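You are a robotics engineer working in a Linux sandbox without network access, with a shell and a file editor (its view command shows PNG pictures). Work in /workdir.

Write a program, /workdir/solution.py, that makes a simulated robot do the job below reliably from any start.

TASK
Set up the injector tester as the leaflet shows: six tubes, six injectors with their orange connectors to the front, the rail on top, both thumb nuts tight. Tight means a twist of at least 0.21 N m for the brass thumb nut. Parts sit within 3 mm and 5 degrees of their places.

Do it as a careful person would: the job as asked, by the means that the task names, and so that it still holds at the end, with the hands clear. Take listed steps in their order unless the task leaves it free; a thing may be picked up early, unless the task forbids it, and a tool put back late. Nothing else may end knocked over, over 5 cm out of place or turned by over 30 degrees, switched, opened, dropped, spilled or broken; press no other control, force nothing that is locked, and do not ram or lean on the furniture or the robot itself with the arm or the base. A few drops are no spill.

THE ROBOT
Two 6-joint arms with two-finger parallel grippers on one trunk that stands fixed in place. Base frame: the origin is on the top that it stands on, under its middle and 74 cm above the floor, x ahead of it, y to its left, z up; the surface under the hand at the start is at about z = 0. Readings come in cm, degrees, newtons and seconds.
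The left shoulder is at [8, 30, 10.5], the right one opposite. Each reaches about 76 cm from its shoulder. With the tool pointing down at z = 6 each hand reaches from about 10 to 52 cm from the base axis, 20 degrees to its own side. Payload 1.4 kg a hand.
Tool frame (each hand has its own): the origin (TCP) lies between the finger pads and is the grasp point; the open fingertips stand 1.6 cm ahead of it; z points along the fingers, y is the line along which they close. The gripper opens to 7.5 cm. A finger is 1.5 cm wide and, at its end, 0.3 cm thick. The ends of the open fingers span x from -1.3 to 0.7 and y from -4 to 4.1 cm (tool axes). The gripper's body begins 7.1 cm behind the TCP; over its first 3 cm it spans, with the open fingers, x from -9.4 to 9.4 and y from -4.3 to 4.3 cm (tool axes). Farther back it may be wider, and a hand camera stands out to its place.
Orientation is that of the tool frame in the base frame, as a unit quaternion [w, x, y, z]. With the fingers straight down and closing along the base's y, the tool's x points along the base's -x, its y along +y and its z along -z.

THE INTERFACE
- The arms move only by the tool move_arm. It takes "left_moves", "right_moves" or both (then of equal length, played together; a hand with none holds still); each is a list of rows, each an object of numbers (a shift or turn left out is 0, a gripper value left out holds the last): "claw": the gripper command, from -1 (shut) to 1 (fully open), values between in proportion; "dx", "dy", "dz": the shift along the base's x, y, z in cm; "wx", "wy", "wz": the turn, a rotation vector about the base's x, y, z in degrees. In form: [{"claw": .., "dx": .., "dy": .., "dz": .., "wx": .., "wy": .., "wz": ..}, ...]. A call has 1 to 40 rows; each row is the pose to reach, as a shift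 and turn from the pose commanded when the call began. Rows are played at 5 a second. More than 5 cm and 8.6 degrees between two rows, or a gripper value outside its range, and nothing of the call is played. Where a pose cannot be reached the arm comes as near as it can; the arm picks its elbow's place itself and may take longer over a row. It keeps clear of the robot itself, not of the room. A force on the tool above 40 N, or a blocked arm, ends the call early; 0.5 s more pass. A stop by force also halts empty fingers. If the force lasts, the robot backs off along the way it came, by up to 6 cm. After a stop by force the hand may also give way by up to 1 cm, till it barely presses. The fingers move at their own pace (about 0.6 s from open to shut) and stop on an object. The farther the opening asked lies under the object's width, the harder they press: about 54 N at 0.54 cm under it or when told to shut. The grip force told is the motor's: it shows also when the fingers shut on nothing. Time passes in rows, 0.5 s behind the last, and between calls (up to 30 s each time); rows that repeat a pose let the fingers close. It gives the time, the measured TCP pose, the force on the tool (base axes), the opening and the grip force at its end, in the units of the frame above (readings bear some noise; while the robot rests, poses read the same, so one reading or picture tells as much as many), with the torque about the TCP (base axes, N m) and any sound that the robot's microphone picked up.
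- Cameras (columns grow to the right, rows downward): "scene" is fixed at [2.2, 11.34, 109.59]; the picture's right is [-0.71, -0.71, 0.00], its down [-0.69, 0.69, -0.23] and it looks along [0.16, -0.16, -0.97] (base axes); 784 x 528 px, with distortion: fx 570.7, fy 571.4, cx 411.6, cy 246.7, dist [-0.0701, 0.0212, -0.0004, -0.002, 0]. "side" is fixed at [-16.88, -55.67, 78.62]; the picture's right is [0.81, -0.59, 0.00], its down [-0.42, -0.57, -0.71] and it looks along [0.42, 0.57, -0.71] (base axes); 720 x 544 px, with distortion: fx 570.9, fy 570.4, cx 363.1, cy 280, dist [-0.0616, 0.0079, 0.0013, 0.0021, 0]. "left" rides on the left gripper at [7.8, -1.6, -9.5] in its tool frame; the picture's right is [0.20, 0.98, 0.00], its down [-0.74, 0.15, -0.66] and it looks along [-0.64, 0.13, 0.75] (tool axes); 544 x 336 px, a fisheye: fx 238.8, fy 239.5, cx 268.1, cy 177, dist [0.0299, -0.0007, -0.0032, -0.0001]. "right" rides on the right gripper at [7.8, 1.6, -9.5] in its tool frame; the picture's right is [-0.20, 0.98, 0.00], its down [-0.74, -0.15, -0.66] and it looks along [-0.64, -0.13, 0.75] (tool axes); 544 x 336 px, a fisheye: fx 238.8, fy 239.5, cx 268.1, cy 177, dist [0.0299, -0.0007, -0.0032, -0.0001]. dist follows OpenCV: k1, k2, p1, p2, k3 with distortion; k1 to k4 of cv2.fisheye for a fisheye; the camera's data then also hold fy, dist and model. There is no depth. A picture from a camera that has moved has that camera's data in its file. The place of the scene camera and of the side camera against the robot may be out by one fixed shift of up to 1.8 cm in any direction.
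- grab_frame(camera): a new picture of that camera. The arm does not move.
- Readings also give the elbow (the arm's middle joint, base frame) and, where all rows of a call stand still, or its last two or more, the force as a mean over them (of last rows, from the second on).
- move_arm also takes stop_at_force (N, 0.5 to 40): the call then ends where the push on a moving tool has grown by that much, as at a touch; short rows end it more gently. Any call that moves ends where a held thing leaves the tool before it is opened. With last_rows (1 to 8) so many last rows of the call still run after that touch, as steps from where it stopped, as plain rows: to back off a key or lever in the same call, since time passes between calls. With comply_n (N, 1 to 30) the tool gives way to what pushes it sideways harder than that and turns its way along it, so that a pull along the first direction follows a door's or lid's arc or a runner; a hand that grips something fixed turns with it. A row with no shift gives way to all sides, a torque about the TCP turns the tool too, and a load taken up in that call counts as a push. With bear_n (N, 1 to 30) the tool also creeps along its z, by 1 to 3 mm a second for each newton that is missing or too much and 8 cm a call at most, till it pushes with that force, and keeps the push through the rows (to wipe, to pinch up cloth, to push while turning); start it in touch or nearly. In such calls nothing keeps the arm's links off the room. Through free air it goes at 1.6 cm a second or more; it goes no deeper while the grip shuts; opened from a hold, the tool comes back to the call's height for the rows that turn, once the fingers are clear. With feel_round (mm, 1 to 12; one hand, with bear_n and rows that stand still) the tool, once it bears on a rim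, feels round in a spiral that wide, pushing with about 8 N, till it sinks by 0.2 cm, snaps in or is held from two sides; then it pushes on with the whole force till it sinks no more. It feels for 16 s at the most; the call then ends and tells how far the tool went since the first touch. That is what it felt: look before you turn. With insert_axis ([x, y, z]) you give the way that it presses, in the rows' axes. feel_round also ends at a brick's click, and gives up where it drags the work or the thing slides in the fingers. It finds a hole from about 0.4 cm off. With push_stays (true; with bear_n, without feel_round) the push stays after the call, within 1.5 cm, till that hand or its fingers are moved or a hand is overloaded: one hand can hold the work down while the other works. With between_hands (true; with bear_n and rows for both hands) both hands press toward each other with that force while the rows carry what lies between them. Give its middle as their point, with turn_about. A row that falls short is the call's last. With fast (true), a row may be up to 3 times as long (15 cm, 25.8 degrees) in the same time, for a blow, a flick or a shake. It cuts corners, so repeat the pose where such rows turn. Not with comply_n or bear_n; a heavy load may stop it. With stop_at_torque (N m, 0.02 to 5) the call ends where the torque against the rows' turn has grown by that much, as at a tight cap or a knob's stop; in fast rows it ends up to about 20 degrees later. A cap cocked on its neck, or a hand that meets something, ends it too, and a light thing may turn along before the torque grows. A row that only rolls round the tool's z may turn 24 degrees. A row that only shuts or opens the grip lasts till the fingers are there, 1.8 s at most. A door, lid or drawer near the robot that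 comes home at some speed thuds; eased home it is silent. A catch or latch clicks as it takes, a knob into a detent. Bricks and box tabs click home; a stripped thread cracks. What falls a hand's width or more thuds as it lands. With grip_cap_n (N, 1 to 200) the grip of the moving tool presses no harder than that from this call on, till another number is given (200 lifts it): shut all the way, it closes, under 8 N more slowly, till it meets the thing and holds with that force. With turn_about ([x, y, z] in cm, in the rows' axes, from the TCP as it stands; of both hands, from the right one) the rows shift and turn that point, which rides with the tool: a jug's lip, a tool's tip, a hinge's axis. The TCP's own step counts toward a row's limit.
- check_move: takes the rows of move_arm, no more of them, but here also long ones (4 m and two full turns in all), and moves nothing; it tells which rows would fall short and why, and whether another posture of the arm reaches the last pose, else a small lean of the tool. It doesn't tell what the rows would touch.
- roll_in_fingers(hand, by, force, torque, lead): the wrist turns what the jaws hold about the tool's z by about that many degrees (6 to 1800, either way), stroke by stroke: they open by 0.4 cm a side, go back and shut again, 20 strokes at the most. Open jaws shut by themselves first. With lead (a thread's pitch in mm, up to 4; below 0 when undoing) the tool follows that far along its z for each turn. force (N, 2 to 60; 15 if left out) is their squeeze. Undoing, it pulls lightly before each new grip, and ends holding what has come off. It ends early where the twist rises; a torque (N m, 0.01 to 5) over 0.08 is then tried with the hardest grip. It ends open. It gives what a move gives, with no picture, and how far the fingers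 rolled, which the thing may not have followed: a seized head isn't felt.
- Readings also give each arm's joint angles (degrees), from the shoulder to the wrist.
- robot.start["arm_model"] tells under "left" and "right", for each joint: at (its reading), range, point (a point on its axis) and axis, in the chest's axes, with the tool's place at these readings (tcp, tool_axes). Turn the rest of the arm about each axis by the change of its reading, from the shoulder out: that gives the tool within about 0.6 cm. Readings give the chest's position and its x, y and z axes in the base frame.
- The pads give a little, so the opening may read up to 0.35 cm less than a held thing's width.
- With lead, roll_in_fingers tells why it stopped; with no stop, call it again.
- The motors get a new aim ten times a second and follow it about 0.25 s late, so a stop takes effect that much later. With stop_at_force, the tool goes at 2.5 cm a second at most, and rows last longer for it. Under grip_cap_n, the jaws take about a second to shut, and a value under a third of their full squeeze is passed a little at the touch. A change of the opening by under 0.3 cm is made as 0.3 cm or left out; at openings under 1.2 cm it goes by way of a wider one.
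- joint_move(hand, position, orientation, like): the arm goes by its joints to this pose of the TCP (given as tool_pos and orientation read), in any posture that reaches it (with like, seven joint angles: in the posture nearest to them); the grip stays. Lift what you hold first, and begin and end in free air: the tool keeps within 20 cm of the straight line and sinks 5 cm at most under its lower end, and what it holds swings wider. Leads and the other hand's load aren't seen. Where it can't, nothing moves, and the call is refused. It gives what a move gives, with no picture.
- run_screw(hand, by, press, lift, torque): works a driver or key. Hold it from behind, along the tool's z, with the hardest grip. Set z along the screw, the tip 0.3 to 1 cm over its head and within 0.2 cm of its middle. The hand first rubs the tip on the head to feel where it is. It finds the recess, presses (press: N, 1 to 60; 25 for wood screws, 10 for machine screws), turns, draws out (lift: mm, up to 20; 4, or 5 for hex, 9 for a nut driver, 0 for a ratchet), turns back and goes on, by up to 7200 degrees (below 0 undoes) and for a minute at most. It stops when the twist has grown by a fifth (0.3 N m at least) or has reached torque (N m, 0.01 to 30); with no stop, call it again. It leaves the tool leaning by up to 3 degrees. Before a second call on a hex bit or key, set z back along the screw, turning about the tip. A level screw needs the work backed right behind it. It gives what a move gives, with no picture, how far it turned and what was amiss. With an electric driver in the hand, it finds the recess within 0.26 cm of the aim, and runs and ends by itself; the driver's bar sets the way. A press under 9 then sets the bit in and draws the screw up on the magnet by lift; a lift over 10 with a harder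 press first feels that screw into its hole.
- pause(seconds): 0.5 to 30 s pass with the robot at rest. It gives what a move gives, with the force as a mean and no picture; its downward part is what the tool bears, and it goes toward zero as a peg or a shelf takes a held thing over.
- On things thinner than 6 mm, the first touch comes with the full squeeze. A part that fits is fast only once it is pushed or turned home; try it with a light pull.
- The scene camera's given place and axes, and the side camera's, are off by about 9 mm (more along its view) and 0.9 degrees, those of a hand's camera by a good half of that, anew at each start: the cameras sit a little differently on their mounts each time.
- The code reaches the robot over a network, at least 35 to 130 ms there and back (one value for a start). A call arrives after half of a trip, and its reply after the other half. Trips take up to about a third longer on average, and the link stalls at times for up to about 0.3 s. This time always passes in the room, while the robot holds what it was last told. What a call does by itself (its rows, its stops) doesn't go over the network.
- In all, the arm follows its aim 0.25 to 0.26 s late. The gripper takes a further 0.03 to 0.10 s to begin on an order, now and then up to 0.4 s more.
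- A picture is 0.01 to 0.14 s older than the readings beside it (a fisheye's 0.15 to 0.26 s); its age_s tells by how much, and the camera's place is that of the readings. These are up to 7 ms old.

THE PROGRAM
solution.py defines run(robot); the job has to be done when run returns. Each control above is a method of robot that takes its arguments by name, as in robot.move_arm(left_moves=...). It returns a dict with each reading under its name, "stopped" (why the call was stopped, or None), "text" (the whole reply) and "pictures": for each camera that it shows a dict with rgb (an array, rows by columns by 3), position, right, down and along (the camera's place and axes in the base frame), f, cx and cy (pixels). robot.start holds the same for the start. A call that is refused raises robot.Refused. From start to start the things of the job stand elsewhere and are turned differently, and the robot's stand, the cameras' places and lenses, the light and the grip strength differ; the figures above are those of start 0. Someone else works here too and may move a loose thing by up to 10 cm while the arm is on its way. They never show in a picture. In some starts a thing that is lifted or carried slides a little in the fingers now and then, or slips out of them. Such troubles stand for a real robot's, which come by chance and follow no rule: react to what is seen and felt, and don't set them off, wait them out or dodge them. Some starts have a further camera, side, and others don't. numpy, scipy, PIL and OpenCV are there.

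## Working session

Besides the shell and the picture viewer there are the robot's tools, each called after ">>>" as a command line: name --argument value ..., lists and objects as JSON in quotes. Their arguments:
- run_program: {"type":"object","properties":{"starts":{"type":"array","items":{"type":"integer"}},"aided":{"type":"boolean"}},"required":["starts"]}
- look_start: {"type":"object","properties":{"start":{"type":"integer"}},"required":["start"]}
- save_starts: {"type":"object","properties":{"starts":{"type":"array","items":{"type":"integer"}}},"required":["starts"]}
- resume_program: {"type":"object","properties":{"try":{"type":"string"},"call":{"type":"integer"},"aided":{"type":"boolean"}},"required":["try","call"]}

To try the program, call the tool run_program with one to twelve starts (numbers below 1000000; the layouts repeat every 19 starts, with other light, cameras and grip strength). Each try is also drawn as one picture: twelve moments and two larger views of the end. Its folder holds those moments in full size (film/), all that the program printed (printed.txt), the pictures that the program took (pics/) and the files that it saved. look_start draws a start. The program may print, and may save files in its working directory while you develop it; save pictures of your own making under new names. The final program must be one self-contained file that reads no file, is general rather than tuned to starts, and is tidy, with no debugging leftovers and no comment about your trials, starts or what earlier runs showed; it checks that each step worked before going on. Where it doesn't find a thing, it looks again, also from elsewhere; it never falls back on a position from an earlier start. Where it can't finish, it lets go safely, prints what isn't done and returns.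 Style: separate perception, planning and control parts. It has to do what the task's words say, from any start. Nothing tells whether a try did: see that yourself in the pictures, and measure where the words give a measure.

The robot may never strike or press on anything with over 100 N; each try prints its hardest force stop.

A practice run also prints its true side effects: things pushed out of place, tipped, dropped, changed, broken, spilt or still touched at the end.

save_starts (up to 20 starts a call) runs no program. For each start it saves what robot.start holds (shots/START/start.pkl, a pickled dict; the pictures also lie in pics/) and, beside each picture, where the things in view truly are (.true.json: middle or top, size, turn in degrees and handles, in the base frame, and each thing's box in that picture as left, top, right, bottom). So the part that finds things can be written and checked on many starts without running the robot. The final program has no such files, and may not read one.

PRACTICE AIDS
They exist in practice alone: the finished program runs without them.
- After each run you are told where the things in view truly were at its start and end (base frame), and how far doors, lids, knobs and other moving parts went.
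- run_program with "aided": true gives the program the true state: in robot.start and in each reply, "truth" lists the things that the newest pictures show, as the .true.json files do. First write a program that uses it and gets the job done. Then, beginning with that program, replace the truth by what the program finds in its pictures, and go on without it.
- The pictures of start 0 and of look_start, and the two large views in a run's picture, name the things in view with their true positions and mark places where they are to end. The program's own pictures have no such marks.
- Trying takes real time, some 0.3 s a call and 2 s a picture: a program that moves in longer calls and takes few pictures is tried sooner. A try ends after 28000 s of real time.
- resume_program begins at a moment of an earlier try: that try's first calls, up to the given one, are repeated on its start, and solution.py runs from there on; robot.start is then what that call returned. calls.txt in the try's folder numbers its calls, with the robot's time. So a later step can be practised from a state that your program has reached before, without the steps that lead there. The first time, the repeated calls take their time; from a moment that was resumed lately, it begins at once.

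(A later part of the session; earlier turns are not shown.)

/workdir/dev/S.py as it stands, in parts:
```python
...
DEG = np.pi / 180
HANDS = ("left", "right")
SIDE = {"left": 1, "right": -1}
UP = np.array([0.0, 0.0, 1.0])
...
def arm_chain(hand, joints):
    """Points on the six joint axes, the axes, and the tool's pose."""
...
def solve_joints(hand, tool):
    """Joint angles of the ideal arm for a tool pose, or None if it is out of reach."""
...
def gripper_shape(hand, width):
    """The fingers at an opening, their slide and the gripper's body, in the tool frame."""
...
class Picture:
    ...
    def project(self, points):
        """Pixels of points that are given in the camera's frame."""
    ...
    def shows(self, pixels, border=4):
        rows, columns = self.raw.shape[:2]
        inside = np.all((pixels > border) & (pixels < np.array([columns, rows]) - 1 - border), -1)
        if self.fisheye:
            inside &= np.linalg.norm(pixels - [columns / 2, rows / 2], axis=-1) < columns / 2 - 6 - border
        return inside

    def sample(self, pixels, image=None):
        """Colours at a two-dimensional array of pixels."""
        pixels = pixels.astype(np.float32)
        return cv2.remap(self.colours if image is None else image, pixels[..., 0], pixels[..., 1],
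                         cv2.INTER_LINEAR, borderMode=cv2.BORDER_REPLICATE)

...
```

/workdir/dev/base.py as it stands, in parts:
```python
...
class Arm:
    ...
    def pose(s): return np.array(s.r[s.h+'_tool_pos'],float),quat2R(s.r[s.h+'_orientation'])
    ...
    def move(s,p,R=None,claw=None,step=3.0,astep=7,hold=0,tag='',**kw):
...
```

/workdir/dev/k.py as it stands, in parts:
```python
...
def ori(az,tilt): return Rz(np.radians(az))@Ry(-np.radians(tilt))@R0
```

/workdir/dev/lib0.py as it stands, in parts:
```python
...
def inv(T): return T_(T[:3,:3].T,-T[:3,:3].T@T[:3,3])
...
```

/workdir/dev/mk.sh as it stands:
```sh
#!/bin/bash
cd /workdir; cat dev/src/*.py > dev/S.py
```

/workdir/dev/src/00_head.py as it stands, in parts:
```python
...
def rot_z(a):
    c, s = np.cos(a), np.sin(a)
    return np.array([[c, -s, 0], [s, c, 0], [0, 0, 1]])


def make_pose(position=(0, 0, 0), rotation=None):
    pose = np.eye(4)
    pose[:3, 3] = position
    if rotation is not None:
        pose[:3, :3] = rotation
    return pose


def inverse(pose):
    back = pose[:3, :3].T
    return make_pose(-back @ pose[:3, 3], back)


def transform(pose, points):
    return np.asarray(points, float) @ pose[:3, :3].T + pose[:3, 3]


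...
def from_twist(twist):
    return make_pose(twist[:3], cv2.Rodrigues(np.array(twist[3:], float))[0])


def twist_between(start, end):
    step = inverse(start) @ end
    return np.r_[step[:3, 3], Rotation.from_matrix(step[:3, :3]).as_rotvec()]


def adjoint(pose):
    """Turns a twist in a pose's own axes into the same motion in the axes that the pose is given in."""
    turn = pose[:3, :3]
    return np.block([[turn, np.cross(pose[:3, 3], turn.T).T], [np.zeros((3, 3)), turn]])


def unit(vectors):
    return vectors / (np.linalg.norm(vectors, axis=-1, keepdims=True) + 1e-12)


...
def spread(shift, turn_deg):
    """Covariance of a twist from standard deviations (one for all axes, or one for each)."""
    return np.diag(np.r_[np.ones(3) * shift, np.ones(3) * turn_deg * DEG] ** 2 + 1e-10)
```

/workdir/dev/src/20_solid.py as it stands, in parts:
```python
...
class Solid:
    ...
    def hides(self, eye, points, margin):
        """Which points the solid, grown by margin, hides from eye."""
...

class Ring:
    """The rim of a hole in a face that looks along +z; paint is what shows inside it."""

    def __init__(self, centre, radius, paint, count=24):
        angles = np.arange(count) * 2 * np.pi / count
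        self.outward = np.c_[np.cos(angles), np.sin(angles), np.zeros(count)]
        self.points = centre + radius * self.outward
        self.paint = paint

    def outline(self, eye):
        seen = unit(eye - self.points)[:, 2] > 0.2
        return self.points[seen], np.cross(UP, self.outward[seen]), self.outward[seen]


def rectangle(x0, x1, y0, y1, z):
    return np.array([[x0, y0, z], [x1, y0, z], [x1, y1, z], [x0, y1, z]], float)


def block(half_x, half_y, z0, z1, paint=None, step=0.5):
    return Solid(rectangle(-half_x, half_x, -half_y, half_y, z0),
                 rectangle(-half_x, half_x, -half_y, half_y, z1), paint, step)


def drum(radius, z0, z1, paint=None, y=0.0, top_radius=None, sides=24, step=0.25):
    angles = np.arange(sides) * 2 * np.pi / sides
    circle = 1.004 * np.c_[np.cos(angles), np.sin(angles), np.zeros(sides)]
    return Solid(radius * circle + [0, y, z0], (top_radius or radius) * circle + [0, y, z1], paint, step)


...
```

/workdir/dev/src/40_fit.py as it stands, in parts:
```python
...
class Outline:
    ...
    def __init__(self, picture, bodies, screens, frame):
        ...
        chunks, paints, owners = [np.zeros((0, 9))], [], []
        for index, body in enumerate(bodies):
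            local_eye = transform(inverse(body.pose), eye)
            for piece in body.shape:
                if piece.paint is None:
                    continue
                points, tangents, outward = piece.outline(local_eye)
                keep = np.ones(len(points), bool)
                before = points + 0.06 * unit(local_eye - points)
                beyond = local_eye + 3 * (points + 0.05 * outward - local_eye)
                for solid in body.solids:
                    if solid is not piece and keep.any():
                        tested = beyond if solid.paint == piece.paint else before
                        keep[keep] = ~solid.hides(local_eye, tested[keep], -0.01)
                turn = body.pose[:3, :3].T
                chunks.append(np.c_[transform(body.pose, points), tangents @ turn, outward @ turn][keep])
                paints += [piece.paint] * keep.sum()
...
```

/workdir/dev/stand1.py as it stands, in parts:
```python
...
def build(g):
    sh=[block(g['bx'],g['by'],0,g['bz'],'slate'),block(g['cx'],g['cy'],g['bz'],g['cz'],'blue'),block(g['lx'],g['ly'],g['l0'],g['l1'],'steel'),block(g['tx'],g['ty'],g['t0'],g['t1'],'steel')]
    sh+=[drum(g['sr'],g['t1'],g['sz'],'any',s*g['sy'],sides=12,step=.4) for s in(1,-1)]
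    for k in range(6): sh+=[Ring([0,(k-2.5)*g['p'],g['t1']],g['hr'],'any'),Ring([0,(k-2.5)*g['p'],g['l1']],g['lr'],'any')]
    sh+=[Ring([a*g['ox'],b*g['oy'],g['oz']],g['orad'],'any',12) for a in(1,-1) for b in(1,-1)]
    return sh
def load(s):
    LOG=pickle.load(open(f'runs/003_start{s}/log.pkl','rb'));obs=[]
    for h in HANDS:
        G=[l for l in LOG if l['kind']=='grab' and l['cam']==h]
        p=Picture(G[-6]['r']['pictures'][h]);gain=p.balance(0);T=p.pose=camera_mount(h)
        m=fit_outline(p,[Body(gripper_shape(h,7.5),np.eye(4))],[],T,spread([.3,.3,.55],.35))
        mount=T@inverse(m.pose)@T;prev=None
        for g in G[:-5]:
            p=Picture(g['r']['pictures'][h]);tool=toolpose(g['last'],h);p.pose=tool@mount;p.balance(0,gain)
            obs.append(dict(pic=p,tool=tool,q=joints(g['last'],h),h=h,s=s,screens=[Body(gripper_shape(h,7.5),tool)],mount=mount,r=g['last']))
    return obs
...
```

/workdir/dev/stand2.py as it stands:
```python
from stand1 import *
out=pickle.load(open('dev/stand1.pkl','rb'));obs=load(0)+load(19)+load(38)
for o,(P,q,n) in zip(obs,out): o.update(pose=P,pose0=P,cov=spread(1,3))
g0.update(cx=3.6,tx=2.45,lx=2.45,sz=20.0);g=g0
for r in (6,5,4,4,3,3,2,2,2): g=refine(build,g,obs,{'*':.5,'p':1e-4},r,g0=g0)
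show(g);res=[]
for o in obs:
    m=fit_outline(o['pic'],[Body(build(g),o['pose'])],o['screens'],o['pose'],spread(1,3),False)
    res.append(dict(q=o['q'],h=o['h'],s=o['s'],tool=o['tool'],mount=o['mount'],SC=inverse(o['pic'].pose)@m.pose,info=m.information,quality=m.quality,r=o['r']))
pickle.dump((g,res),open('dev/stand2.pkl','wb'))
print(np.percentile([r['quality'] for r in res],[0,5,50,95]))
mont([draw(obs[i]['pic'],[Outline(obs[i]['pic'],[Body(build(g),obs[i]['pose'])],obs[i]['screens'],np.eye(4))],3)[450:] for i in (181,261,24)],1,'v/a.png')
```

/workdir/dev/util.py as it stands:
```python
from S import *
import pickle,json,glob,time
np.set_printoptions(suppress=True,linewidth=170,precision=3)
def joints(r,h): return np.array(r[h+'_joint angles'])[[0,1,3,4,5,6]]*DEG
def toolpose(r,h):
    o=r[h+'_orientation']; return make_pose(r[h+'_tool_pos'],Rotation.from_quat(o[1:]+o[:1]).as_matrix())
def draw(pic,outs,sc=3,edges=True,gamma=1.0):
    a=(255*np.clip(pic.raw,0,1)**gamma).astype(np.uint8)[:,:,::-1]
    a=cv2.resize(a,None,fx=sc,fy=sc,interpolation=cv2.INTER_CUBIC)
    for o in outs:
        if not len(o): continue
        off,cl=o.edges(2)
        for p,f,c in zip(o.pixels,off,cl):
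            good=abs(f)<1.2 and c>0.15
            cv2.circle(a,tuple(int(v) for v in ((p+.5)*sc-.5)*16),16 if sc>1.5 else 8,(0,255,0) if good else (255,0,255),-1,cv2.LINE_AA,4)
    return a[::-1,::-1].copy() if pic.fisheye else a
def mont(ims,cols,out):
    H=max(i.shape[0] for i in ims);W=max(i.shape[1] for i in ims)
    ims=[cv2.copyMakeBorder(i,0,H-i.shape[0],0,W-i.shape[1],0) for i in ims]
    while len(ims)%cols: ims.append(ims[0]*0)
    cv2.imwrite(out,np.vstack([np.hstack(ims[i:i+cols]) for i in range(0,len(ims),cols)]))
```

View /workdir/v/a.png

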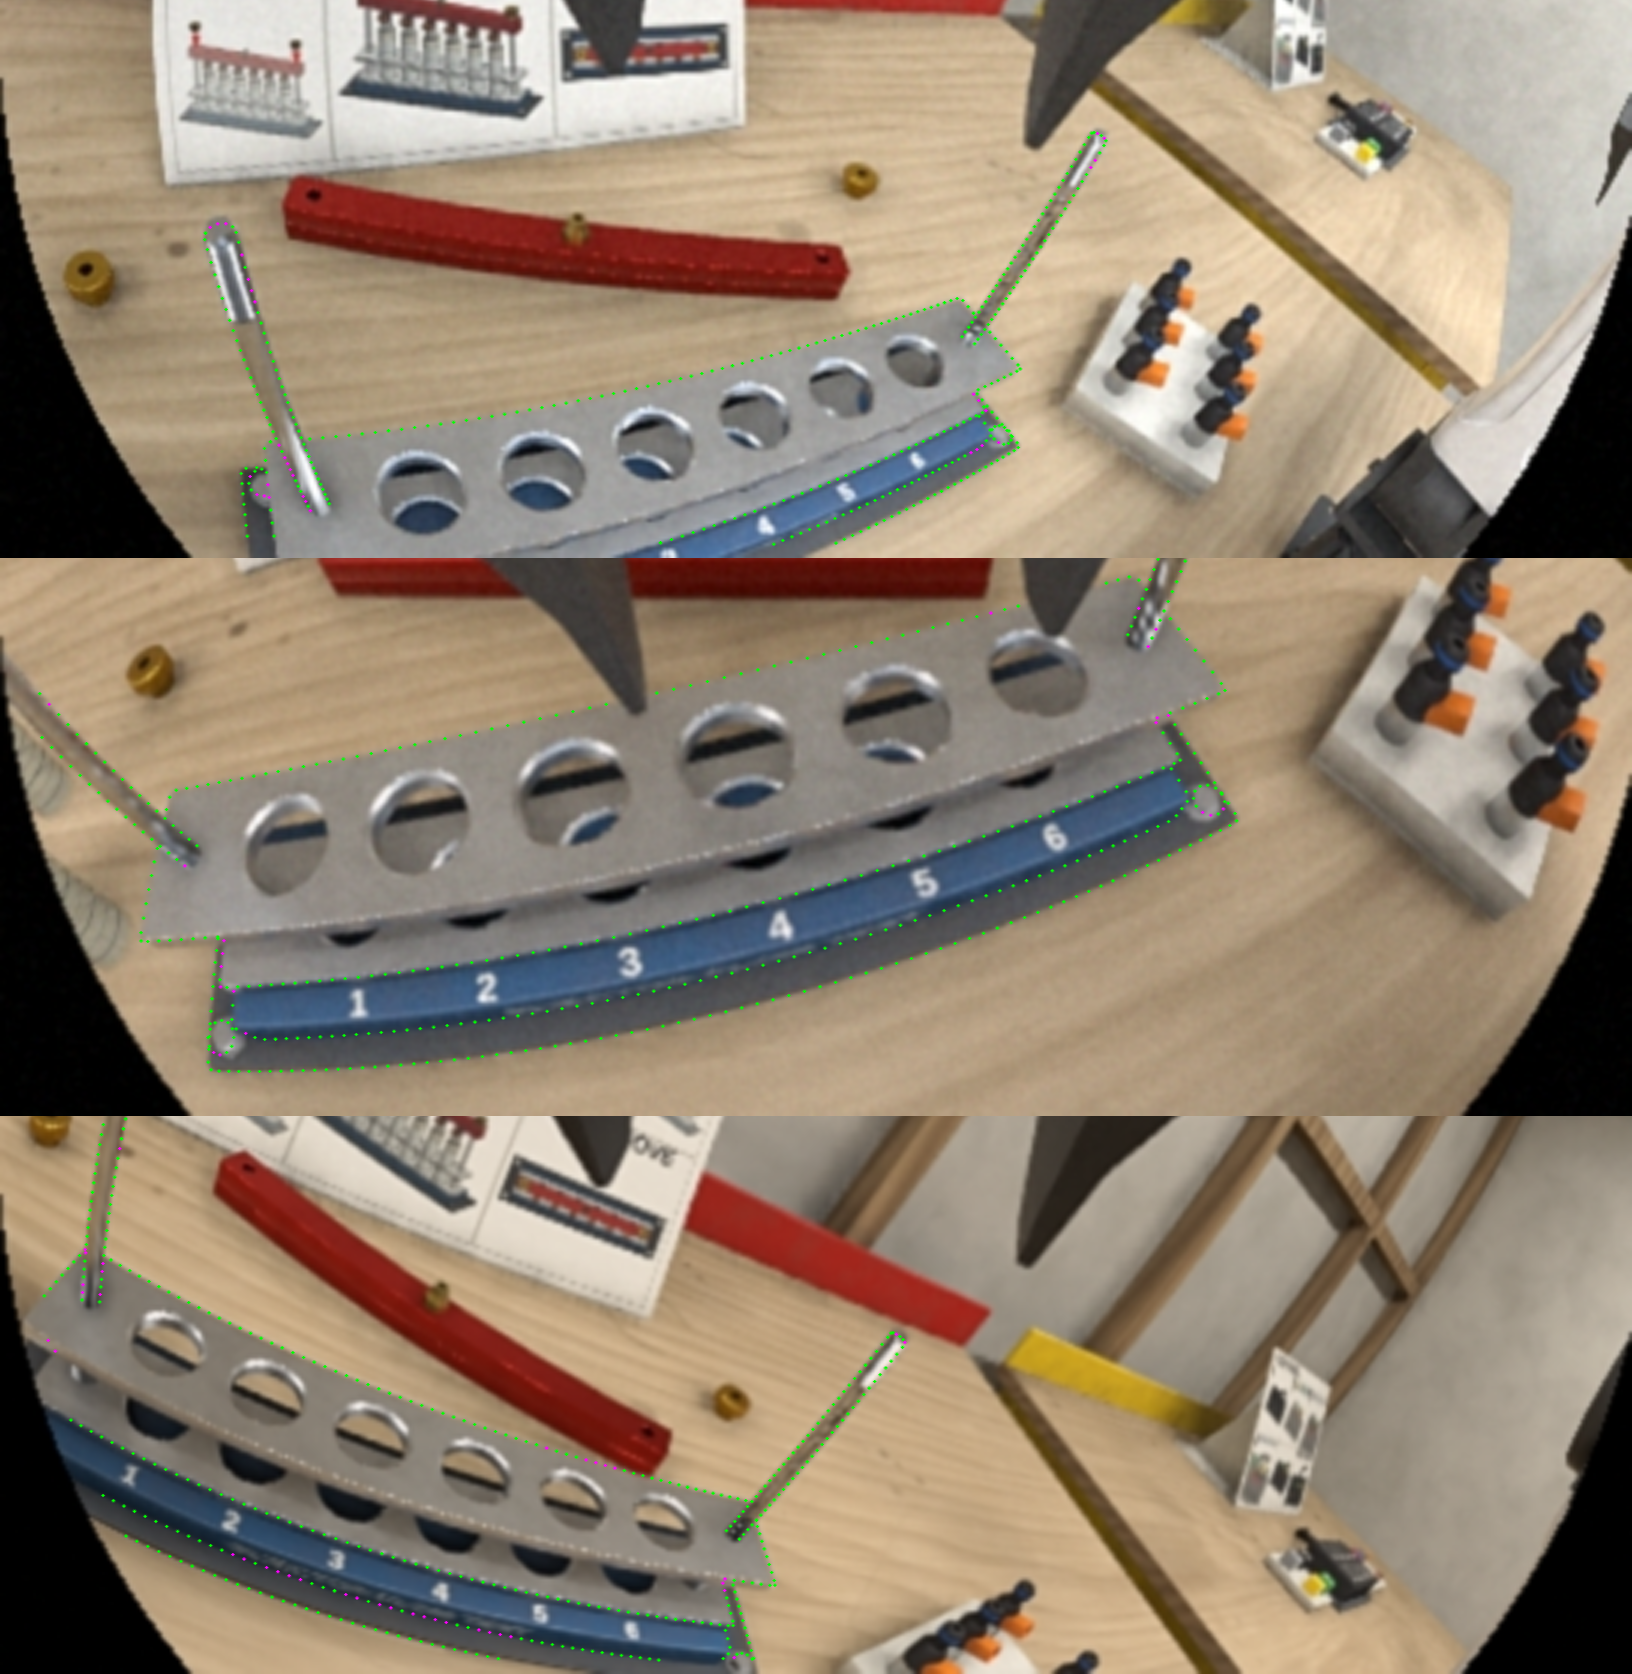

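```bash
cd /workdir; sed -i "s/g\['l0'\],g\['l1'\],'steel')/g['l1']-.02,g['l1'],'steel')/; s/g\['t0'\],g\['t1'\],'steel')\]/g['t1']-.02,g['t1'],'steel'),block(g['tx']-.1,g['ty']-.1,g['t1']-.4,g['t1']-.03)]/" dev/stand1.py
sed -i "s/cx=3.6,tx=2.45,lx=2.45,sz=20.0/cx=3.8,tx=2.6,lx=2.6,sz=20.0,sy=15.0,p=4.5,t1=6.5,l1=2.5,oz=.9/; s/'p':1e-4/'sy':1e-4/; s/for i in (181,261,24)/for i in (261,24)/" dev/stand2.py; python3 dev/stand2.py
cat > dev/kfit.py <<'E'
from util import *
g,res=pickle.load(open('dev/stand2.pkl','rb'))
def torque(h,q):
    P,A,T=arm_chain(h,q)
    ms=[(1,(P[1]+P[2])/2,1.3),(2,(P[2]+P[3])/2,1.0),(3,(P[3]+P[4])/2,.5),(4,transform(T,[-4.4,0,-14]),.4),(5,transform(T,[-4.0,0,-8.5]),.7)]
    return np.array([sum(np.cross(c-P[j],[0,0,-.0981*m])@A[j] for k,c,m in ms if k>=j) for j in range(6)])
for i,r in enumerate(res):
    r['tau']=torque(r['h'],r['q']); r['dir']=np.sign(r['q']-res[i-1]['q'])*(i%45>0)
    Ct=inverse(r['mount']@r['SC']); r['Ct']=Ct  # tool in stand frame
    A=adjoint(Ct); r['cov']=np.linalg.inv(A.T@r['info']@A)
for mode in ('off','off sag','off sag dir','off sag play','off sag dir play scale','off sag dir play scale mount','off sag dir play scale gain','off sag dir play scale base'):
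  print('==',mode)
  for s in (0,19,38):
    R=[r for r in res if r['s']==s and r['quality']>.6]
    def err(x,r):
        v=x[4:].reshape(2,7,6)[HANDS.index(r['h'])]
        dq=v[0]+v[1]*r['tau']+v[2]*r['dir']+v[3]*np.tanh(r['tau']/.1)+v[5]*(r['q']-[0,.3,1.2,1.2,1.57,0])
        T=inverse(make_pose([x[0],x[1],0],rot_z(x[2])))@from_twist(v[6]*[1,1,1,DEG,DEG,DEG])@arm_chain(r['h'],solve_joints(r['h'],r['tool'])*.5+.5*r['q']+dq*DEG)[2]@from_twist(v[4]*[1,1,1,DEG,DEG,DEG])
        SC=r['SC'].copy();SC[:3,3]*=1+x[3]
        return twist_between(T,inverse(r['mount']@SC))
    on=np.r_[1,1,1,'scale' in mode,np.tile(np.repeat([k in mode for k in('off','sag','dir','play','mount','gain','base')],6),2)].astype(bool)
    W=[np.linalg.inv(np.linalg.cholesky(r['cov']+spread(.05,.12))) for r in R]
    def full(y): x=np.zeros(len(on));x[on]=y;return x
    f=lambda y:np.r_[np.concatenate([w@err(full(y),r) for w,r in zip(W,R)]),y[3:]/3]
    x0=np.zeros(len(on));x0[:3]=32,0,-.03;y=x0[on]
    for _ in range(3):
        r0=f(y);J=np.stack([(f(y+1e-5*e)-r0)/1e-5 for e in np.eye(len(y))],1);w=1/np.sqrt(1+(r0/3)**2) if _ else r0*0+1;y=y-np.linalg.lstsq(J*w[:,None],r0*w,rcond=None)[0]
    x=full(y);E=np.array([err(x,r) for r in R])*[1,1,1,57.3,57.3,57.3]
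    print(s,x[:4],'mad',1.48*np.median(np.abs(E),0))
    if mode.endswith('scale'):
        for v in x[4:].reshape(2,7,6): print('   ',*v[:4].round(2))
E
time python3 dev/kfit.py
```

```text
med 0.764 164199; med 0.354 162882; med 0.31 161348; med 0.296 160912; med 0.285 159644; med 0.273 159440; med 0.257 157046; med 0.243 156935; med 0.237 156944; {'bx': 4.895, 'by': 19.257, 'bz': 0.367, 'cx': 3.82, 'cy': 16.744, 'cz': 1.927, 'lx': 2.582, 'ly': 16.818, 'l0': 2.0, 'l1': 2.512, 'tx': 2.841, 'ty': 16.872, 't0': 6.25, 't1': 6.485, 'p': 4.541, 'hr': 1.496, 'lr': 1.494, 'sy': 15.0, 'sr': 0.375, 'sz': 20.082, 'ox': 3.84, 'oy': 18.141, 'orad': 0.58, 'oz': 0.98}
[0.664 0.778 0.869 0.913]
== off
0 [32.247 -0.886 -0.015  0.   ] mad [0.171 0.443 0.196 0.617 0.435 0.427]
19 [32.253 -0.894 -0.014  0.   ] mad [0.159 0.415 0.198 0.579 0.392 0.423]
38 [32.197 -0.853 -0.013  0.   ] mad [0.191 0.448 0.173 0.613 0.493 0.382]
== off sag
0 [32.159 -1.098 -0.021  0.   ] mad [0.18  0.364 0.14  0.493 0.372 0.415]
19 [32.128 -0.984 -0.017  0.   ] mad [0.14  0.349 0.133 0.499 0.423 0.34 ]
38 [32.06  -0.931 -0.017  0.   ] mad [0.176 0.382 0.126 0.631 0.413 0.332]
== off sag dir
0 [32.258 -1.112 -0.021  0.   ] mad [0.181 0.33  0.122 0.468 0.33  0.311]
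19 [32.217 -1.054 -0.019  0.   ] mad [0.183 0.36  0.124 0.435 0.4   0.274]
38 [32.16  -0.989 -0.018  0.   ] mad [0.17  0.324 0.131 0.584 0.358 0.277]
== off sag play
0 [32.15  -1.095 -0.02   0.   ] mad [0.184 0.347 0.14  0.49  0.368 0.414]
19 [32.102 -0.981 -0.017  0.   ] mad [0.147 0.334 0.15  0.473 0.417 0.352]
38 [32.033 -0.938 -0.017  0.   ] mad [0.18  0.373 0.146 0.62  0.413 0.327]
== off sag dir play scale
0 [32.787 -0.91  -0.021  0.019] mad [0.128 0.141 0.132 0.333 0.348 0.322]
    [ 1.32 -1.14 -2.41 -1.3   0.33  3.61] [-0.    0.05  0.66 -0.29  0.02  0.21] [-0.11 -0.09 -0.04 -0.02 -0.13 -0.13] [-0.    1.53 -2.41 -1.43  0.03  2.24]
    [-0.91  1.03 -2.41  0.08  1.66 -3.05] [-0.    0.04  0.62  0.44  1.64  0.18] [-0.1  -0.11 -0.09 -0.07 -0.13 -0.33] [-0.   -0.7  -2.41 -0.22 -0.01  1.87]
19 [32.738 -0.853 -0.02   0.019] mad [0.147 0.15  0.125 0.353 0.426 0.289]
    [ 1.32  0.33 -2.54 -1.25  0.33  3.57] [-0.    0.05  0.71 -0.22  0.13  0.16] [-0.13 -0.05 -0.06 -0.05 -0.14 -0.21] [ 0.    0.01 -2.54 -1.36  0.16  1.49]
    [-0.81  0.41 -2.11 -0.08  1.72 -2.97] [0.   0.04 0.52 0.45 1.72 0.1 ] [-0.04 -0.09 -0.04 -0.04 -0.08 -0.26] [-0.   -0.03 -2.11 -0.16 -0.09  0.96]
38 [32.742 -0.812 -0.02   0.021] mad [0.145 0.153 0.128 0.335 0.355 0.224]
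    [ 1.34  0.21 -2.7  -1.14  0.34  3.51] [ 0.    0.08  0.73 -0.05  0.35  0.04] [-0.17 -0.1  -0.09 -0.1  -0.19 -0.31] [-0.   -0.05 -2.7  -1.33  0.21  0.31]
    [-0.76  0.55 -2.33 -0.01  1.82 -2.35] [0.   0.06 0.57 0.35 0.25 0.07] [-0.06 -0.04 -0.03 -0.05 -0.11 -0.23] [-0.   -0.36 -2.33 -0.15  0.05  0.7 ]
== off sag dir play scale mount
0 [32.764 -0.926 -0.023  0.017] mad [0.113 0.134 0.144 0.307 0.346 0.318]
19 [32.731 -0.884 -0.021  0.016] mad [0.13  0.136 0.139 0.33  0.369 0.3  ]
38 [32.721 -0.791 -0.02   0.018] mad [0.135 0.132 0.135 0.318 0.339 0.21 ]
== off sag dir play scale gain
0 [32.815 -0.88  -0.02   0.019] mad [0.123 0.136 0.137 0.361 0.358 0.327]
19 [32.757 -0.837 -0.02   0.018] mad [0.135 0.153 0.133 0.358 0.42  0.341]
38 [32.779 -0.758 -0.019  0.02 ] mad [0.14  0.152 0.13  0.323 0.33  0.226]
== off sag dir play scale base
0 [32.54  -0.542 -0.003  0.018] mad [0.171 0.128 0.127 0.296 0.491 0.385]
19 [32.525 -0.537 -0.003  0.017] mad [0.132 0.119 0.115 0.271 0.441 0.284]
38 [32.476 -0.506 -0.005  0.021] mad [0.138 0.123 0.133 0.287 0.39  0.217]
real	0m56.531s
user	1m3.125s
sys	0m0.032s
```

```bash
cd /workdir; cat > dev/ortho.py <<'E'
from stand1 import *
g,res=pickle.load(open('dev/stand2.pkl','rb'));obs=load(0)+load(19)+load(38)
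def ortho(fn,a0,a1,b0,b1,px=.025,sel=None):
    a,b=np.meshgrid(np.arange(a0,a1,px),np.arange(b1,b0,-px));X=fn(a,b);acc=0;W=0
    for o,r in list(zip(obs,res))[::2]:
        p=o['pic'];Xc=transform(r['SC'],X);uv=p.project(Xc)
        hid=np.zeros(X[::20,::20].shape[:2],bool);Xt=transform(r['mount'],Xc[::20,::20]).reshape(-1,3)
        for s in gripper_shape(o['h'],7.5): hid|=s.hides(r['mount'][:3,3],Xt,.3).reshape(hid.shape)
        w=p.shows(uv)*(1-cv2.resize(hid.astype(np.float32),a.shape[::-1]))/np.linalg.norm(Xc,axis=-1)**4
        acc=acc+w[...,None]*p.sample(uv);W=W+w
    im=(255*np.clip(acc/W[...,None],0,1)).astype(np.uint8)[:,:,::-1].copy()
    for u in range(int(np.ceil(a0)),int(a1)+1):
        cv2.putText(im,str(u),(int((u-a0)/px)-5,10),0,.35,(0,0,255))
        for v in range(int(np.ceil(b0)),int(b1)+1):
            cv2.circle(im,(round((u-a0)/px),round((b1-v)/px)),1,(0,0,255),-1)
            if u==int(a1):cv2.putText(im,str(v),(0,round((b1-v)/px)+3),0,.35,(0,0,255))
    return im
ims=[ortho(lambda a,b:np.stack([b,-a,0*a+z],-1),-1,20,-5.5,5.5) for z in (g['t1'],g['l1'],1.6)]
ims.append(ortho(lambda a,b:np.stack([0*a,-b,a],-1),0,21,10,21))
mont(ims,2,'v/a.png')
E
python3 dev/ortho.py
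```

```text
(no output)
```

View /workdir/v/a.png

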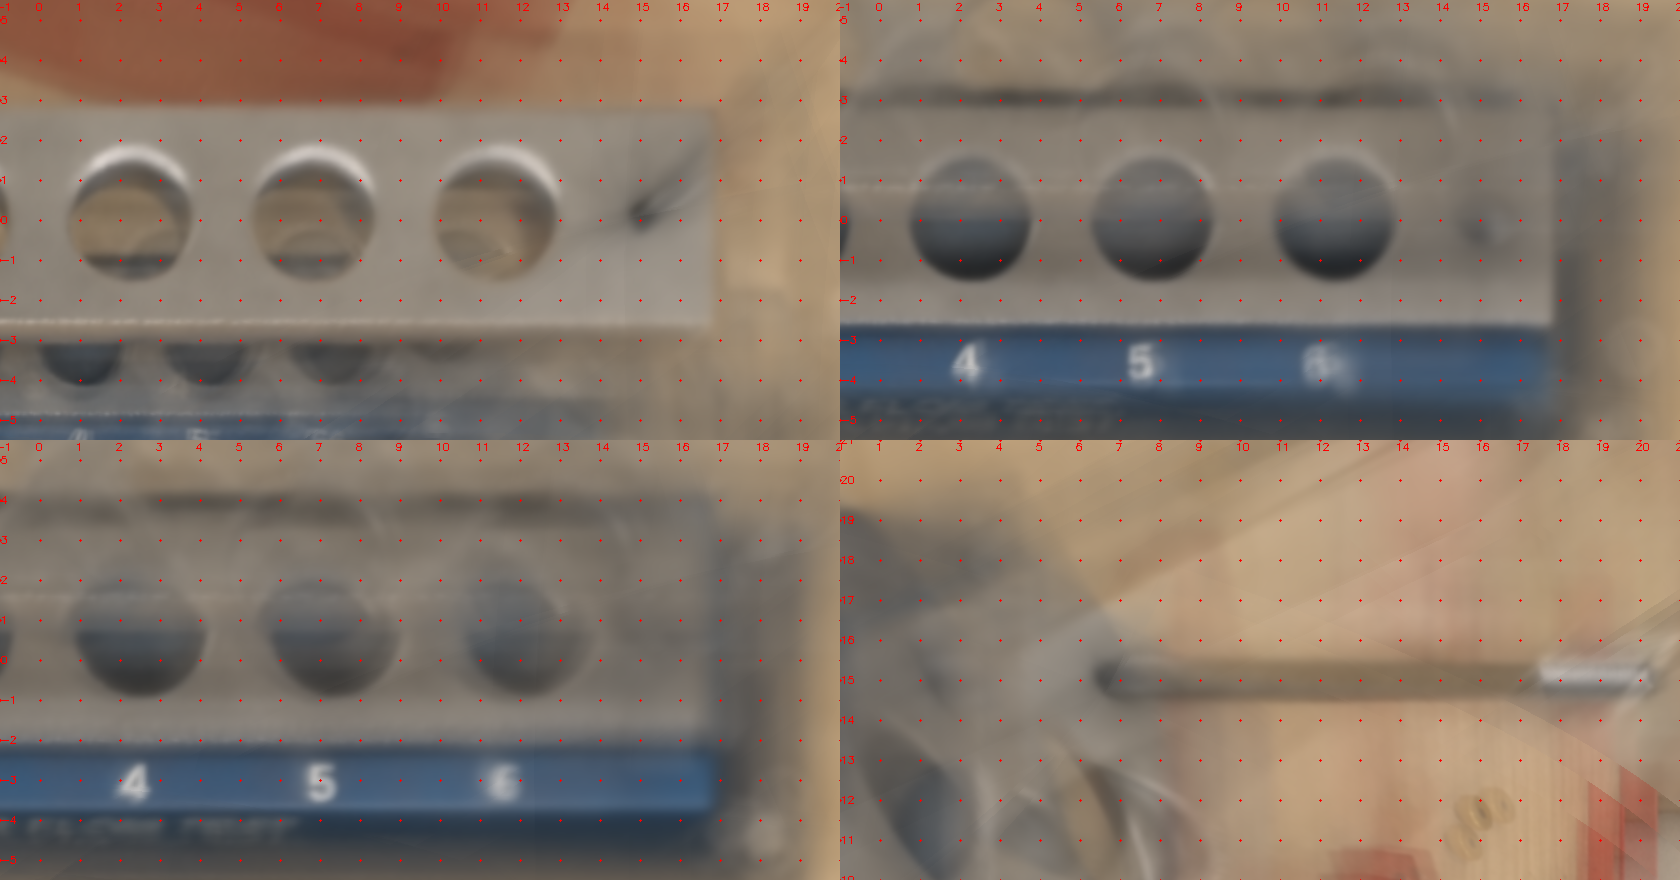

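```bash
cd /workdir; python3 - <<'E'
f='dev/src/20_solid.py';s=open(f).read()
a=s.index('class Ring');b=s.index('def rectangle')
s=s[:a]+'''class Ring:
    """The rim of a hole in a face that looks along +z; its far side shows lower by depth."""

    def __init__(self, centre, radius, paint, depth=0.0, count=24):
        angles = np.arange(count) * 2 * np.pi / count
        self.outward = np.c_[np.cos(angles), np.sin(angles), np.zeros(count)]
        self.points = centre + radius * self.outward
        self.points = np.vstack([self.points, self.points - depth * UP])
        self.outward = np.vstack([self.outward, self.outward])
        self.paint = paint

    def outline(self, eye):
        to_eye = unit(eye - self.points)
        near = np.sum(to_eye * self.outward, 1) > 0
        seen = (to_eye[:, 2] > 0.2) & (near == (np.arange(len(near)) < len(near) // 2))
        return self.points[seen], np.cross(UP, self.outward[seen]), self.outward[seen]


'''+s[b:]
open(f,'w').write(s)
f='dev/stand1.py';s=open(f).read()
a=s.index('g0=');b=s.index('def load')
s=s[:a]+'''g0=dict(bx=5,by=19.5,bz=.4,cx=3.9,cy=17.0,cz=1.9,lx=2.7,ly=17,l0=2.55,l1=2.7,tx=2.7,ty=17,t0=6.3,t1=6.75,p=4.6,hr=1.55,hd=.25,hz=6.7,lr=1.53,ld=.25,lz=2.65,sy=15.2,sr=.39,sz=20.3,ox=3.9,oy=18.4,orad=.6,oz=.95)
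def build(g):
    sh=[block(g['bx'],g['by'],0,g['bz'],'slate'),block(g['cx'],g['cy'],g['bz'],g['cz'],'blue'),block(g['lx'],g['ly'],g['l1']-.05,g['l1'],'steel'),block(g['tx'],g['ty'],g['t0'],g['t1'],'steel')]
    sh+=[drum(g['sr'],g['t1'],g['sz'],'any',s*g['sy'],sides=12,step=.4) for s in(1,-1)]
    for k in range(6): sh+=[Ring([0,(k-2.5)*g['p'],g['t1']],g['hr'],'any',g['hd']),Ring([0,(k-2.5)*g['p'],g['l1']],g['lr'],'any',g['ld'])]
    return sh
'''+s[b:]
open(f,'w').write(s)
f='dev/src/40_fit.py';s=open(f).read()
s=s.replace("before = points + 0.06 * unit(local_eye - points)","before = points + (0.06 if isinstance(piece, Solid) else 1.0) * unit(local_eye - points)")
open(f,'w').write(s)
E
dev/mk.sh; sed -i "s/^g0.update.*/g=g0/; s/for r in (6,5,4,4,3,3,2,2,2)/for r in (3,2,2,2,2,2)/; s/o.update(pose=P,pose0=P/P=shifted(P,.0133*(P[:3,3]-o['pic'].pose[:3,3]));o.update(pose=P,pose0=P/" dev/stand2.py; python3 dev/stand2.py;  sed -i "s/^for mode in.*/for mode in ('off sag scale','off sag dir scale','off sag dir play scale mount'):/" dev/kfit.py; python3 dev/kfit.py
```

```text
med 0.75 147439; med 0.298 148005; med 0.216 148642; med 0.192 148806; med 0.183 148899; med 0.18 148933; {'bx': 4.971, 'by': 19.484, 'bz': 0.358, 'cx': 3.878, 'cy': 16.939, 'cz': 1.953, 'lx': 2.656, 'ly': 17.01, 'l0': 2.55, 'l1': 2.602, 'tx': 2.739, 'ty': 17.017, 't0': 6.619, 't1': 6.645, 'p': 4.596, 'hr': 1.573, 'hd': 0.193, 'hz': 6.7, 'lr': 1.565, 'ld': 0.202, 'lz': 2.65, 'sy': 15.2, 'sr': 0.381, 'sz': 20.434, 'ox': 3.9, 'oy': 18.4, 'orad': 0.6, 'oz': 0.95}
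[0.711 0.793 0.909 0.947]
== off sag scale
0 [32.707 -0.919 -0.024  0.008] mad [0.108 0.136 0.085 0.233 0.319 0.367]
    [ 1.34  0.24 -4.43 -2.67  0.16  3.34] [-0.    0.04  0.62 -0.3   0.48  5.39] [0. 0. 0. 0. 0. 0.] [0. 0. 0. 0. 0. 0.]
    [-0.81 -0.07 -3.58 -0.24  1.73 -2.76] [-0.    0.05  0.45  0.45  1.94 17.56] [0. 0. 0. 0. 0. 0.] [0. 0. 0. 0. 0. 0.]
19 [32.652 -0.846 -0.022  0.007] mad [0.106 0.12  0.087 0.243 0.234 0.325]
    [ 1.35  0.21 -4.61 -2.57  0.21  3.44] [ 0.    0.05  0.65 -0.17  0.99  3.19] [0. 0. 0. 0. 0. 0.] [0. 0. 0. 0. 0. 0.]
    [-0.69  0.01 -3.25 -0.37  1.78 -2.75] [-0.    0.04  0.42  0.41  1.46 13.67] [0. 0. 0. 0. 0. 0.] [0. 0. 0. 0. 0. 0.]
38 [32.671 -0.814 -0.022  0.01 ] mad [0.111 0.133 0.1   0.302 0.365 0.319]
    [ 1.4   0.08 -5.34 -2.41  0.24  3.51] [-0.    0.06  0.74 -0.07  1.34  4.63] [0. 0. 0. 0. 0. 0.] [0. 0. 0. 0. 0. 0.]
    [-0.66 -0.21 -3.83 -0.33  1.87 -2.11] [-0.    0.07  0.5   0.36  0.88  7.66] [0. 0. 0. 0. 0. 0.] [0. 0. 0. 0. 0. 0.]
== off sag dir scale
0 [32.766 -0.908 -0.022  0.007] mad [0.107 0.101 0.068 0.219 0.304 0.242]
    [ 1.25  0.23 -4.14 -2.84  0.18  3.31] [-0.    0.05  0.59 -0.27  0.29  3.83] [-0.1  -0.06 -0.04 -0.04 -0.13 -0.17] [0. 0. 0. 0. 0. 0.]
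    [-0.87  0.07 -3.32 -0.24  1.67 -2.94] [0.   0.05 0.4  0.31 1.58 4.88] [-0.11 -0.1  -0.09 -0.09 -0.13 -0.35] [0. 0. 0. 0. 0. 0.]
19 [32.698 -0.872 -0.021  0.006] mad [0.103 0.096 0.079 0.195 0.221 0.258]
    [ 1.29  0.22 -4.38 -2.74  0.2   3.35] [-0.    0.05  0.62 -0.16  0.84  2.07] [-0.12 -0.04 -0.07 -0.07 -0.15 -0.23] [0. 0. 0. 0. 0. 0.]
    [-0.77  0.04 -2.95 -0.39  1.73 -2.87] [-0.    0.05  0.37  0.34  1.24  3.51] [-0.04 -0.1  -0.05 -0.06 -0.08 -0.27] [0. 0. 0. 0. 0. 0.]
38 [32.718 -0.849 -0.022  0.008] mad [0.105 0.103 0.082 0.289 0.322 0.206]
    [ 1.34  0.04 -4.78 -2.66  0.25  3.39] [-0.    0.07  0.66 -0.01  1.21  0.22] [-0.17 -0.09 -0.1  -0.11 -0.19 -0.34] [0. 0. 0. 0. 0. 0.]
    [-0.76 -0.2  -3.39 -0.38  1.83 -2.26] [-0.    0.07  0.43  0.26  0.55  2.58] [-0.06 -0.06 -0.05 -0.07 -0.11 -0.24] [0. 0. 0. 0. 0. 0.]
== off sag dir play scale mount
0 [32.692 -0.947 -0.022  0.005] mad [0.089 0.096 0.08  0.219 0.177 0.231]
19 [32.644 -0.953 -0.021  0.004] mad [0.107 0.099 0.079 0.168 0.194 0.257]
38 [32.645 -0.864 -0.021  0.006] mad [0.09  0.097 0.088 0.168 0.2   0.212]
```

```bash
cd /workdir; cat > dev/kfit2.py <<'E'
from util import *
g,res=pickle.load(open('dev/stand2.pkl','rb'))
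def torque(h,q):
    P,A,T=arm_chain(h,q)
    ms=[(1,(P[1]+P[2])/2,1.3),(2,(P[2]+P[3])/2,1.0),(3,(P[3]+P[4])/2,.5),(4,transform(T,[-4.4,0,-14]),.4),(5,transform(T,[-4.0,0,-8.5]),.7)]
    return np.array([sum(np.cross(c-P[j],[0,0,-.0981*m])@A[j] for k,c,m in ms if k>=j) for j in range(6)])
for i,r in enumerate(res):
    r['tau']=torque(r['h'],r['q']); 
    a=res[i-1]['tool'];b=r['tool'];w=Rotation.from_matrix(a[:3,:3]@b[:3,:3].T).as_rotvec()
    qp=solve_joints(r['h'],make_pose(b[:3,3]+.05*(a[:3,3]-b[:3,3]),Rotation.from_rotvec(.05*w).as_matrix()@b[:3,:3]))
    r['dir']=np.clip((solve_joints(r['h'],b)-qp)/DEG/.2,-1,1)*(i%45>0)
    Ct=inverse(r['mount']@r['SC']); A=adjoint(Ct); r['cov']=np.linalg.inv(A.T@r['info']@A)
print(np.percentile([r['tau'] for r in res],[5,95],0))
print('vision sd',np.median([np.sqrt(np.diag(r['cov'])) for r in res],0)*[1,1,1,57,57,57])
def run(mode):
    names={};x={}
    def lin(r):
        h,s=r['h'],r['s'];terms=[]
        for j in range(6):
            terms.append((('off',h,s,j),j,1))
            if 'sag' in mode: terms.append((('sag',j),j,r['tau'][j]))
            if 'asag' in mode: terms.append((('asag',h,j),j,r['tau'][j]*.1))
            if 'dir' in mode: terms.append((('dir',j),j,r['dir'][j]))
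            if 'play' in mode and j>0: terms.append((('play',j),j,np.tanh(r['tau'][j]/[1,.3,.3,.1,.1,.01][j])*.1))
            if 'ecc' in mode: terms+= [(('sin',h,j),j,np.sin(r['q'][j])*.3),(('cos',h,j),j,np.cos(r['q'][j])*.3)]
        dq=np.zeros(6)
        for k,j,c in terms: dq[j]+=x.get(k,0)*c
        P,A,T=arm_chain(h,solve_joints(h,r['tool'])*.5+.5*r['q']+dq*DEG)
        mir=np.array([1,SIDE[h],1,SIDE[h]*DEG,DEG,SIDE[h]*DEG])
        T=T@from_twist(np.array([x.get(('m',j),0)+.05*x.get(('mm',h,s,j),0) for j in range(6)])*mir)
        Jq=np.c_[np.cross(A,T[:3,3]-P)@T[:3,:3],A@T[:3,:3]]*DEG
        S=make_pose([32.5+x.get(('S',0),0),x.get(('S',1),0),x.get(('S',2),0)],rot_z(x.get(('S',5),0)))
        SC=r['SC'].copy();SC[:3,3]*=1+x.get(('scale',),0);M=S@inverse(r['mount']@SC)
        J={k:Jq[j]*c for k,j,c in terms}
        Ad=adjoint(inverse(M)@S)
        for j in (0,1,5)+((2,) if 'Z' in mode else ()):J['S',j]=-Ad[:,j]
        J['scale',]=np.r_[r['mount'][:3,:3]@SC[:3,3],0,0,0]
        for j in range(5):
            if 'mount' in mode:J['m',j]=np.eye(6)[j]*mir[j]
            if 'mm' in mode:J['mm',h,s,j]=np.eye(6)[j]*mir[j]*.05
        return twist_between(T,M),J
    R=[r for r in res if r['quality']>.6]
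    for it in range(4):
        L=[lin(r) for r in R];keys=sorted({k for _,J in L for k in J},key=str);ix={k:i for i,k in enumerate(keys)}
        H=np.eye(len(keys))/9;b=-np.array([x.get(k,0) for k in keys])/9
        for r,(e,J) in zip(R,L):
            W=np.linalg.inv(r['cov']+spread(.05,.12));W=W/(1+(e@W@e)/30*(it>0));i=[ix[k] for k in J];A=np.array(list(J.values())).T
            H[np.ix_(i,i)]+=A.T@W@A;b[i]+=A.T@W@e
        for k,d in zip(keys,np.linalg.solve(H,b)):x[k]=x.get(k,0)+d
    E=np.array([e for e,_ in L])*[1,1,1,57.3,57.3,57.3]
    print('==',mode,'mad',1.48*np.median(np.abs(E),0))
    for n in sorted({k[0] for k in keys}-{'mm'}): print('  ',n,np.array([x[k] for k in keys if k[0]==n and (n!='off' or k[2]==0)]).round(3 if n=='scale' else 2))
for m in ('sag dir mount','sag dir mount play mm','sag asag dir mount play mm Z','sag dir mount play mm ecc'): run(m)
E
python3 dev/kfit2.py
```

```text
[[ 0.     0.585  4.892  0.317 -0.244 -0.018]
 [ 0.     9.481  6.001  1.139  0.28   0.008]]
vision sd [0.114 0.096 0.096 0.218 0.252 0.154]
== sag dir mount mad [0.098 0.112 0.09  0.239 0.248 0.226]
   S [ 0.1  -0.85 -0.02]
   dir [-0.1  -0.11 -0.12 -0.11 -0.17 -0.29]
   m [-0.09 -0.06 -0.1  -0.13 -0.16]
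   off [ 1.29 -0.22 -1.61 -3.77  0.05  3.42 -0.7  -0.23 -1.98 -0.67  1.62 -2.85]
   sag [0.   0.06 0.31 0.21 0.7  7.2 ]
   scale [0.003]
== sag dir mount play mm mad [0.091 0.105 0.095 0.191 0.211 0.225]
   S [ 0.13 -0.94 -0.02]
   dir [-0.09 -0.12 -0.12 -0.11 -0.17 -0.28]
   m [-0.1  -0.06 -0.09 -0.13 -0.18]
   off [ 1.4  -0.44 -1.68 -3.58  0.14  3.51 -0.85 -0.65 -1.39 -1.    1.61 -2.94]
   play [ 3.67 -0.98 -0.71  0.66  1.65]
   sag [0.   0.06 0.29 0.28 0.44 0.61]
   scale [0.003]
== sag asag dir mount play mm Z mad [0.086 0.1   0.085 0.199 0.183 0.224]
   S [ 0.17 -0.88 -0.15 -0.02]
   asag [ 0.    0.02  1.14 -2.84 -1.66 -0.19  0.   -0.01 -1.11  2.88  1.73  0.2 ]
   dir [-0.09 -0.11 -0.11 -0.1  -0.16 -0.27]
   m [-0.06 -0.05 -0.06 -0.16 -0.16]
   off [ 1.28 -0.49 -1.86 -3.48  0.15  3.49 -0.84 -0.54 -0.49 -1.29  1.55 -2.99]
   play [ 2.91 -0.76 -1.87  0.2   1.78]
   sag [0.   0.06 0.25 0.38 0.72 0.12]
   scale [0.004]
== sag dir mount play mm ecc mad [0.086 0.098 0.097 0.214 0.195 0.227]
   S [ 0.16 -0.86 -0.02]
   cos [ 1.67 -1.11  0.16  0.19  3.84  0.32  0.41 -0.28 -1.13  0.09  4.48  0.01]
   dir [-0.09 -0.11 -0.12 -0.11 -0.16 -0.27]
   m [-0.09 -0.04 -0.1  -0.13 -0.19]
   off [ 0.73 -0.47 -1.37 -3.3  -0.94  3.37 -0.93 -0.69 -1.09 -0.99  1.7  -2.93]
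   play [ 4.12 -0.8  -0.46 -0.42  1.28]
   sag [ 0.    0.11  0.23  0.23 -1.07  1.61]
   scale [0.004]
   sin [ 1.48 -1.38 -0.08 -0.9   4.01  0.33  0.23 -1.71 -0.87  0.62 -0.4  -0.2 ]
```

```bash
cd /workdir
cat > dev/p3.py <<'E'
def run(robot):
    L=Arm(robot,'left')
    def pz(t):
        L.r=robot.pause(seconds=t);print('  pause',np.round(L.pose()[0]-L.cp,2),L.r['left_wrist_force'],L.r['left_wrist_torque'])
    L.move([40,30,28],ori(0,32)); L.move([20,5,28],ori(-50,32)); L.move([20,5,14],ori(-50,10))
    for _ in range(4): pz(.5)
    for ax in range(3):
        for d in [.05]*5+[-.05]*5:
            L.move(L.cp+d*np.eye(3)[ax])
        pz(1)
    L.move([20,5,3.5]);pz(1)
    for k in range(14):
        L.move(L.cp-[0,0,.25])
        if abs(L.r['left_wrist_force'][2])>22: break
    for _ in range(3): pz(1)
    L.move([20,5,4]);pz(1)
    r=L.move([20,5,0],stop_at_force=5,step=.2);print(r['text'][:400]);pz(1)
    L.cp=L.pose()[0];L.move(L.cp+[0,0,3]);pz(1)
E
cat dev/k.py dev/base.py dev/p3.py | sed "s/, 'pics',list.*$/)/" > solution.py
```

```text
(no output)
```

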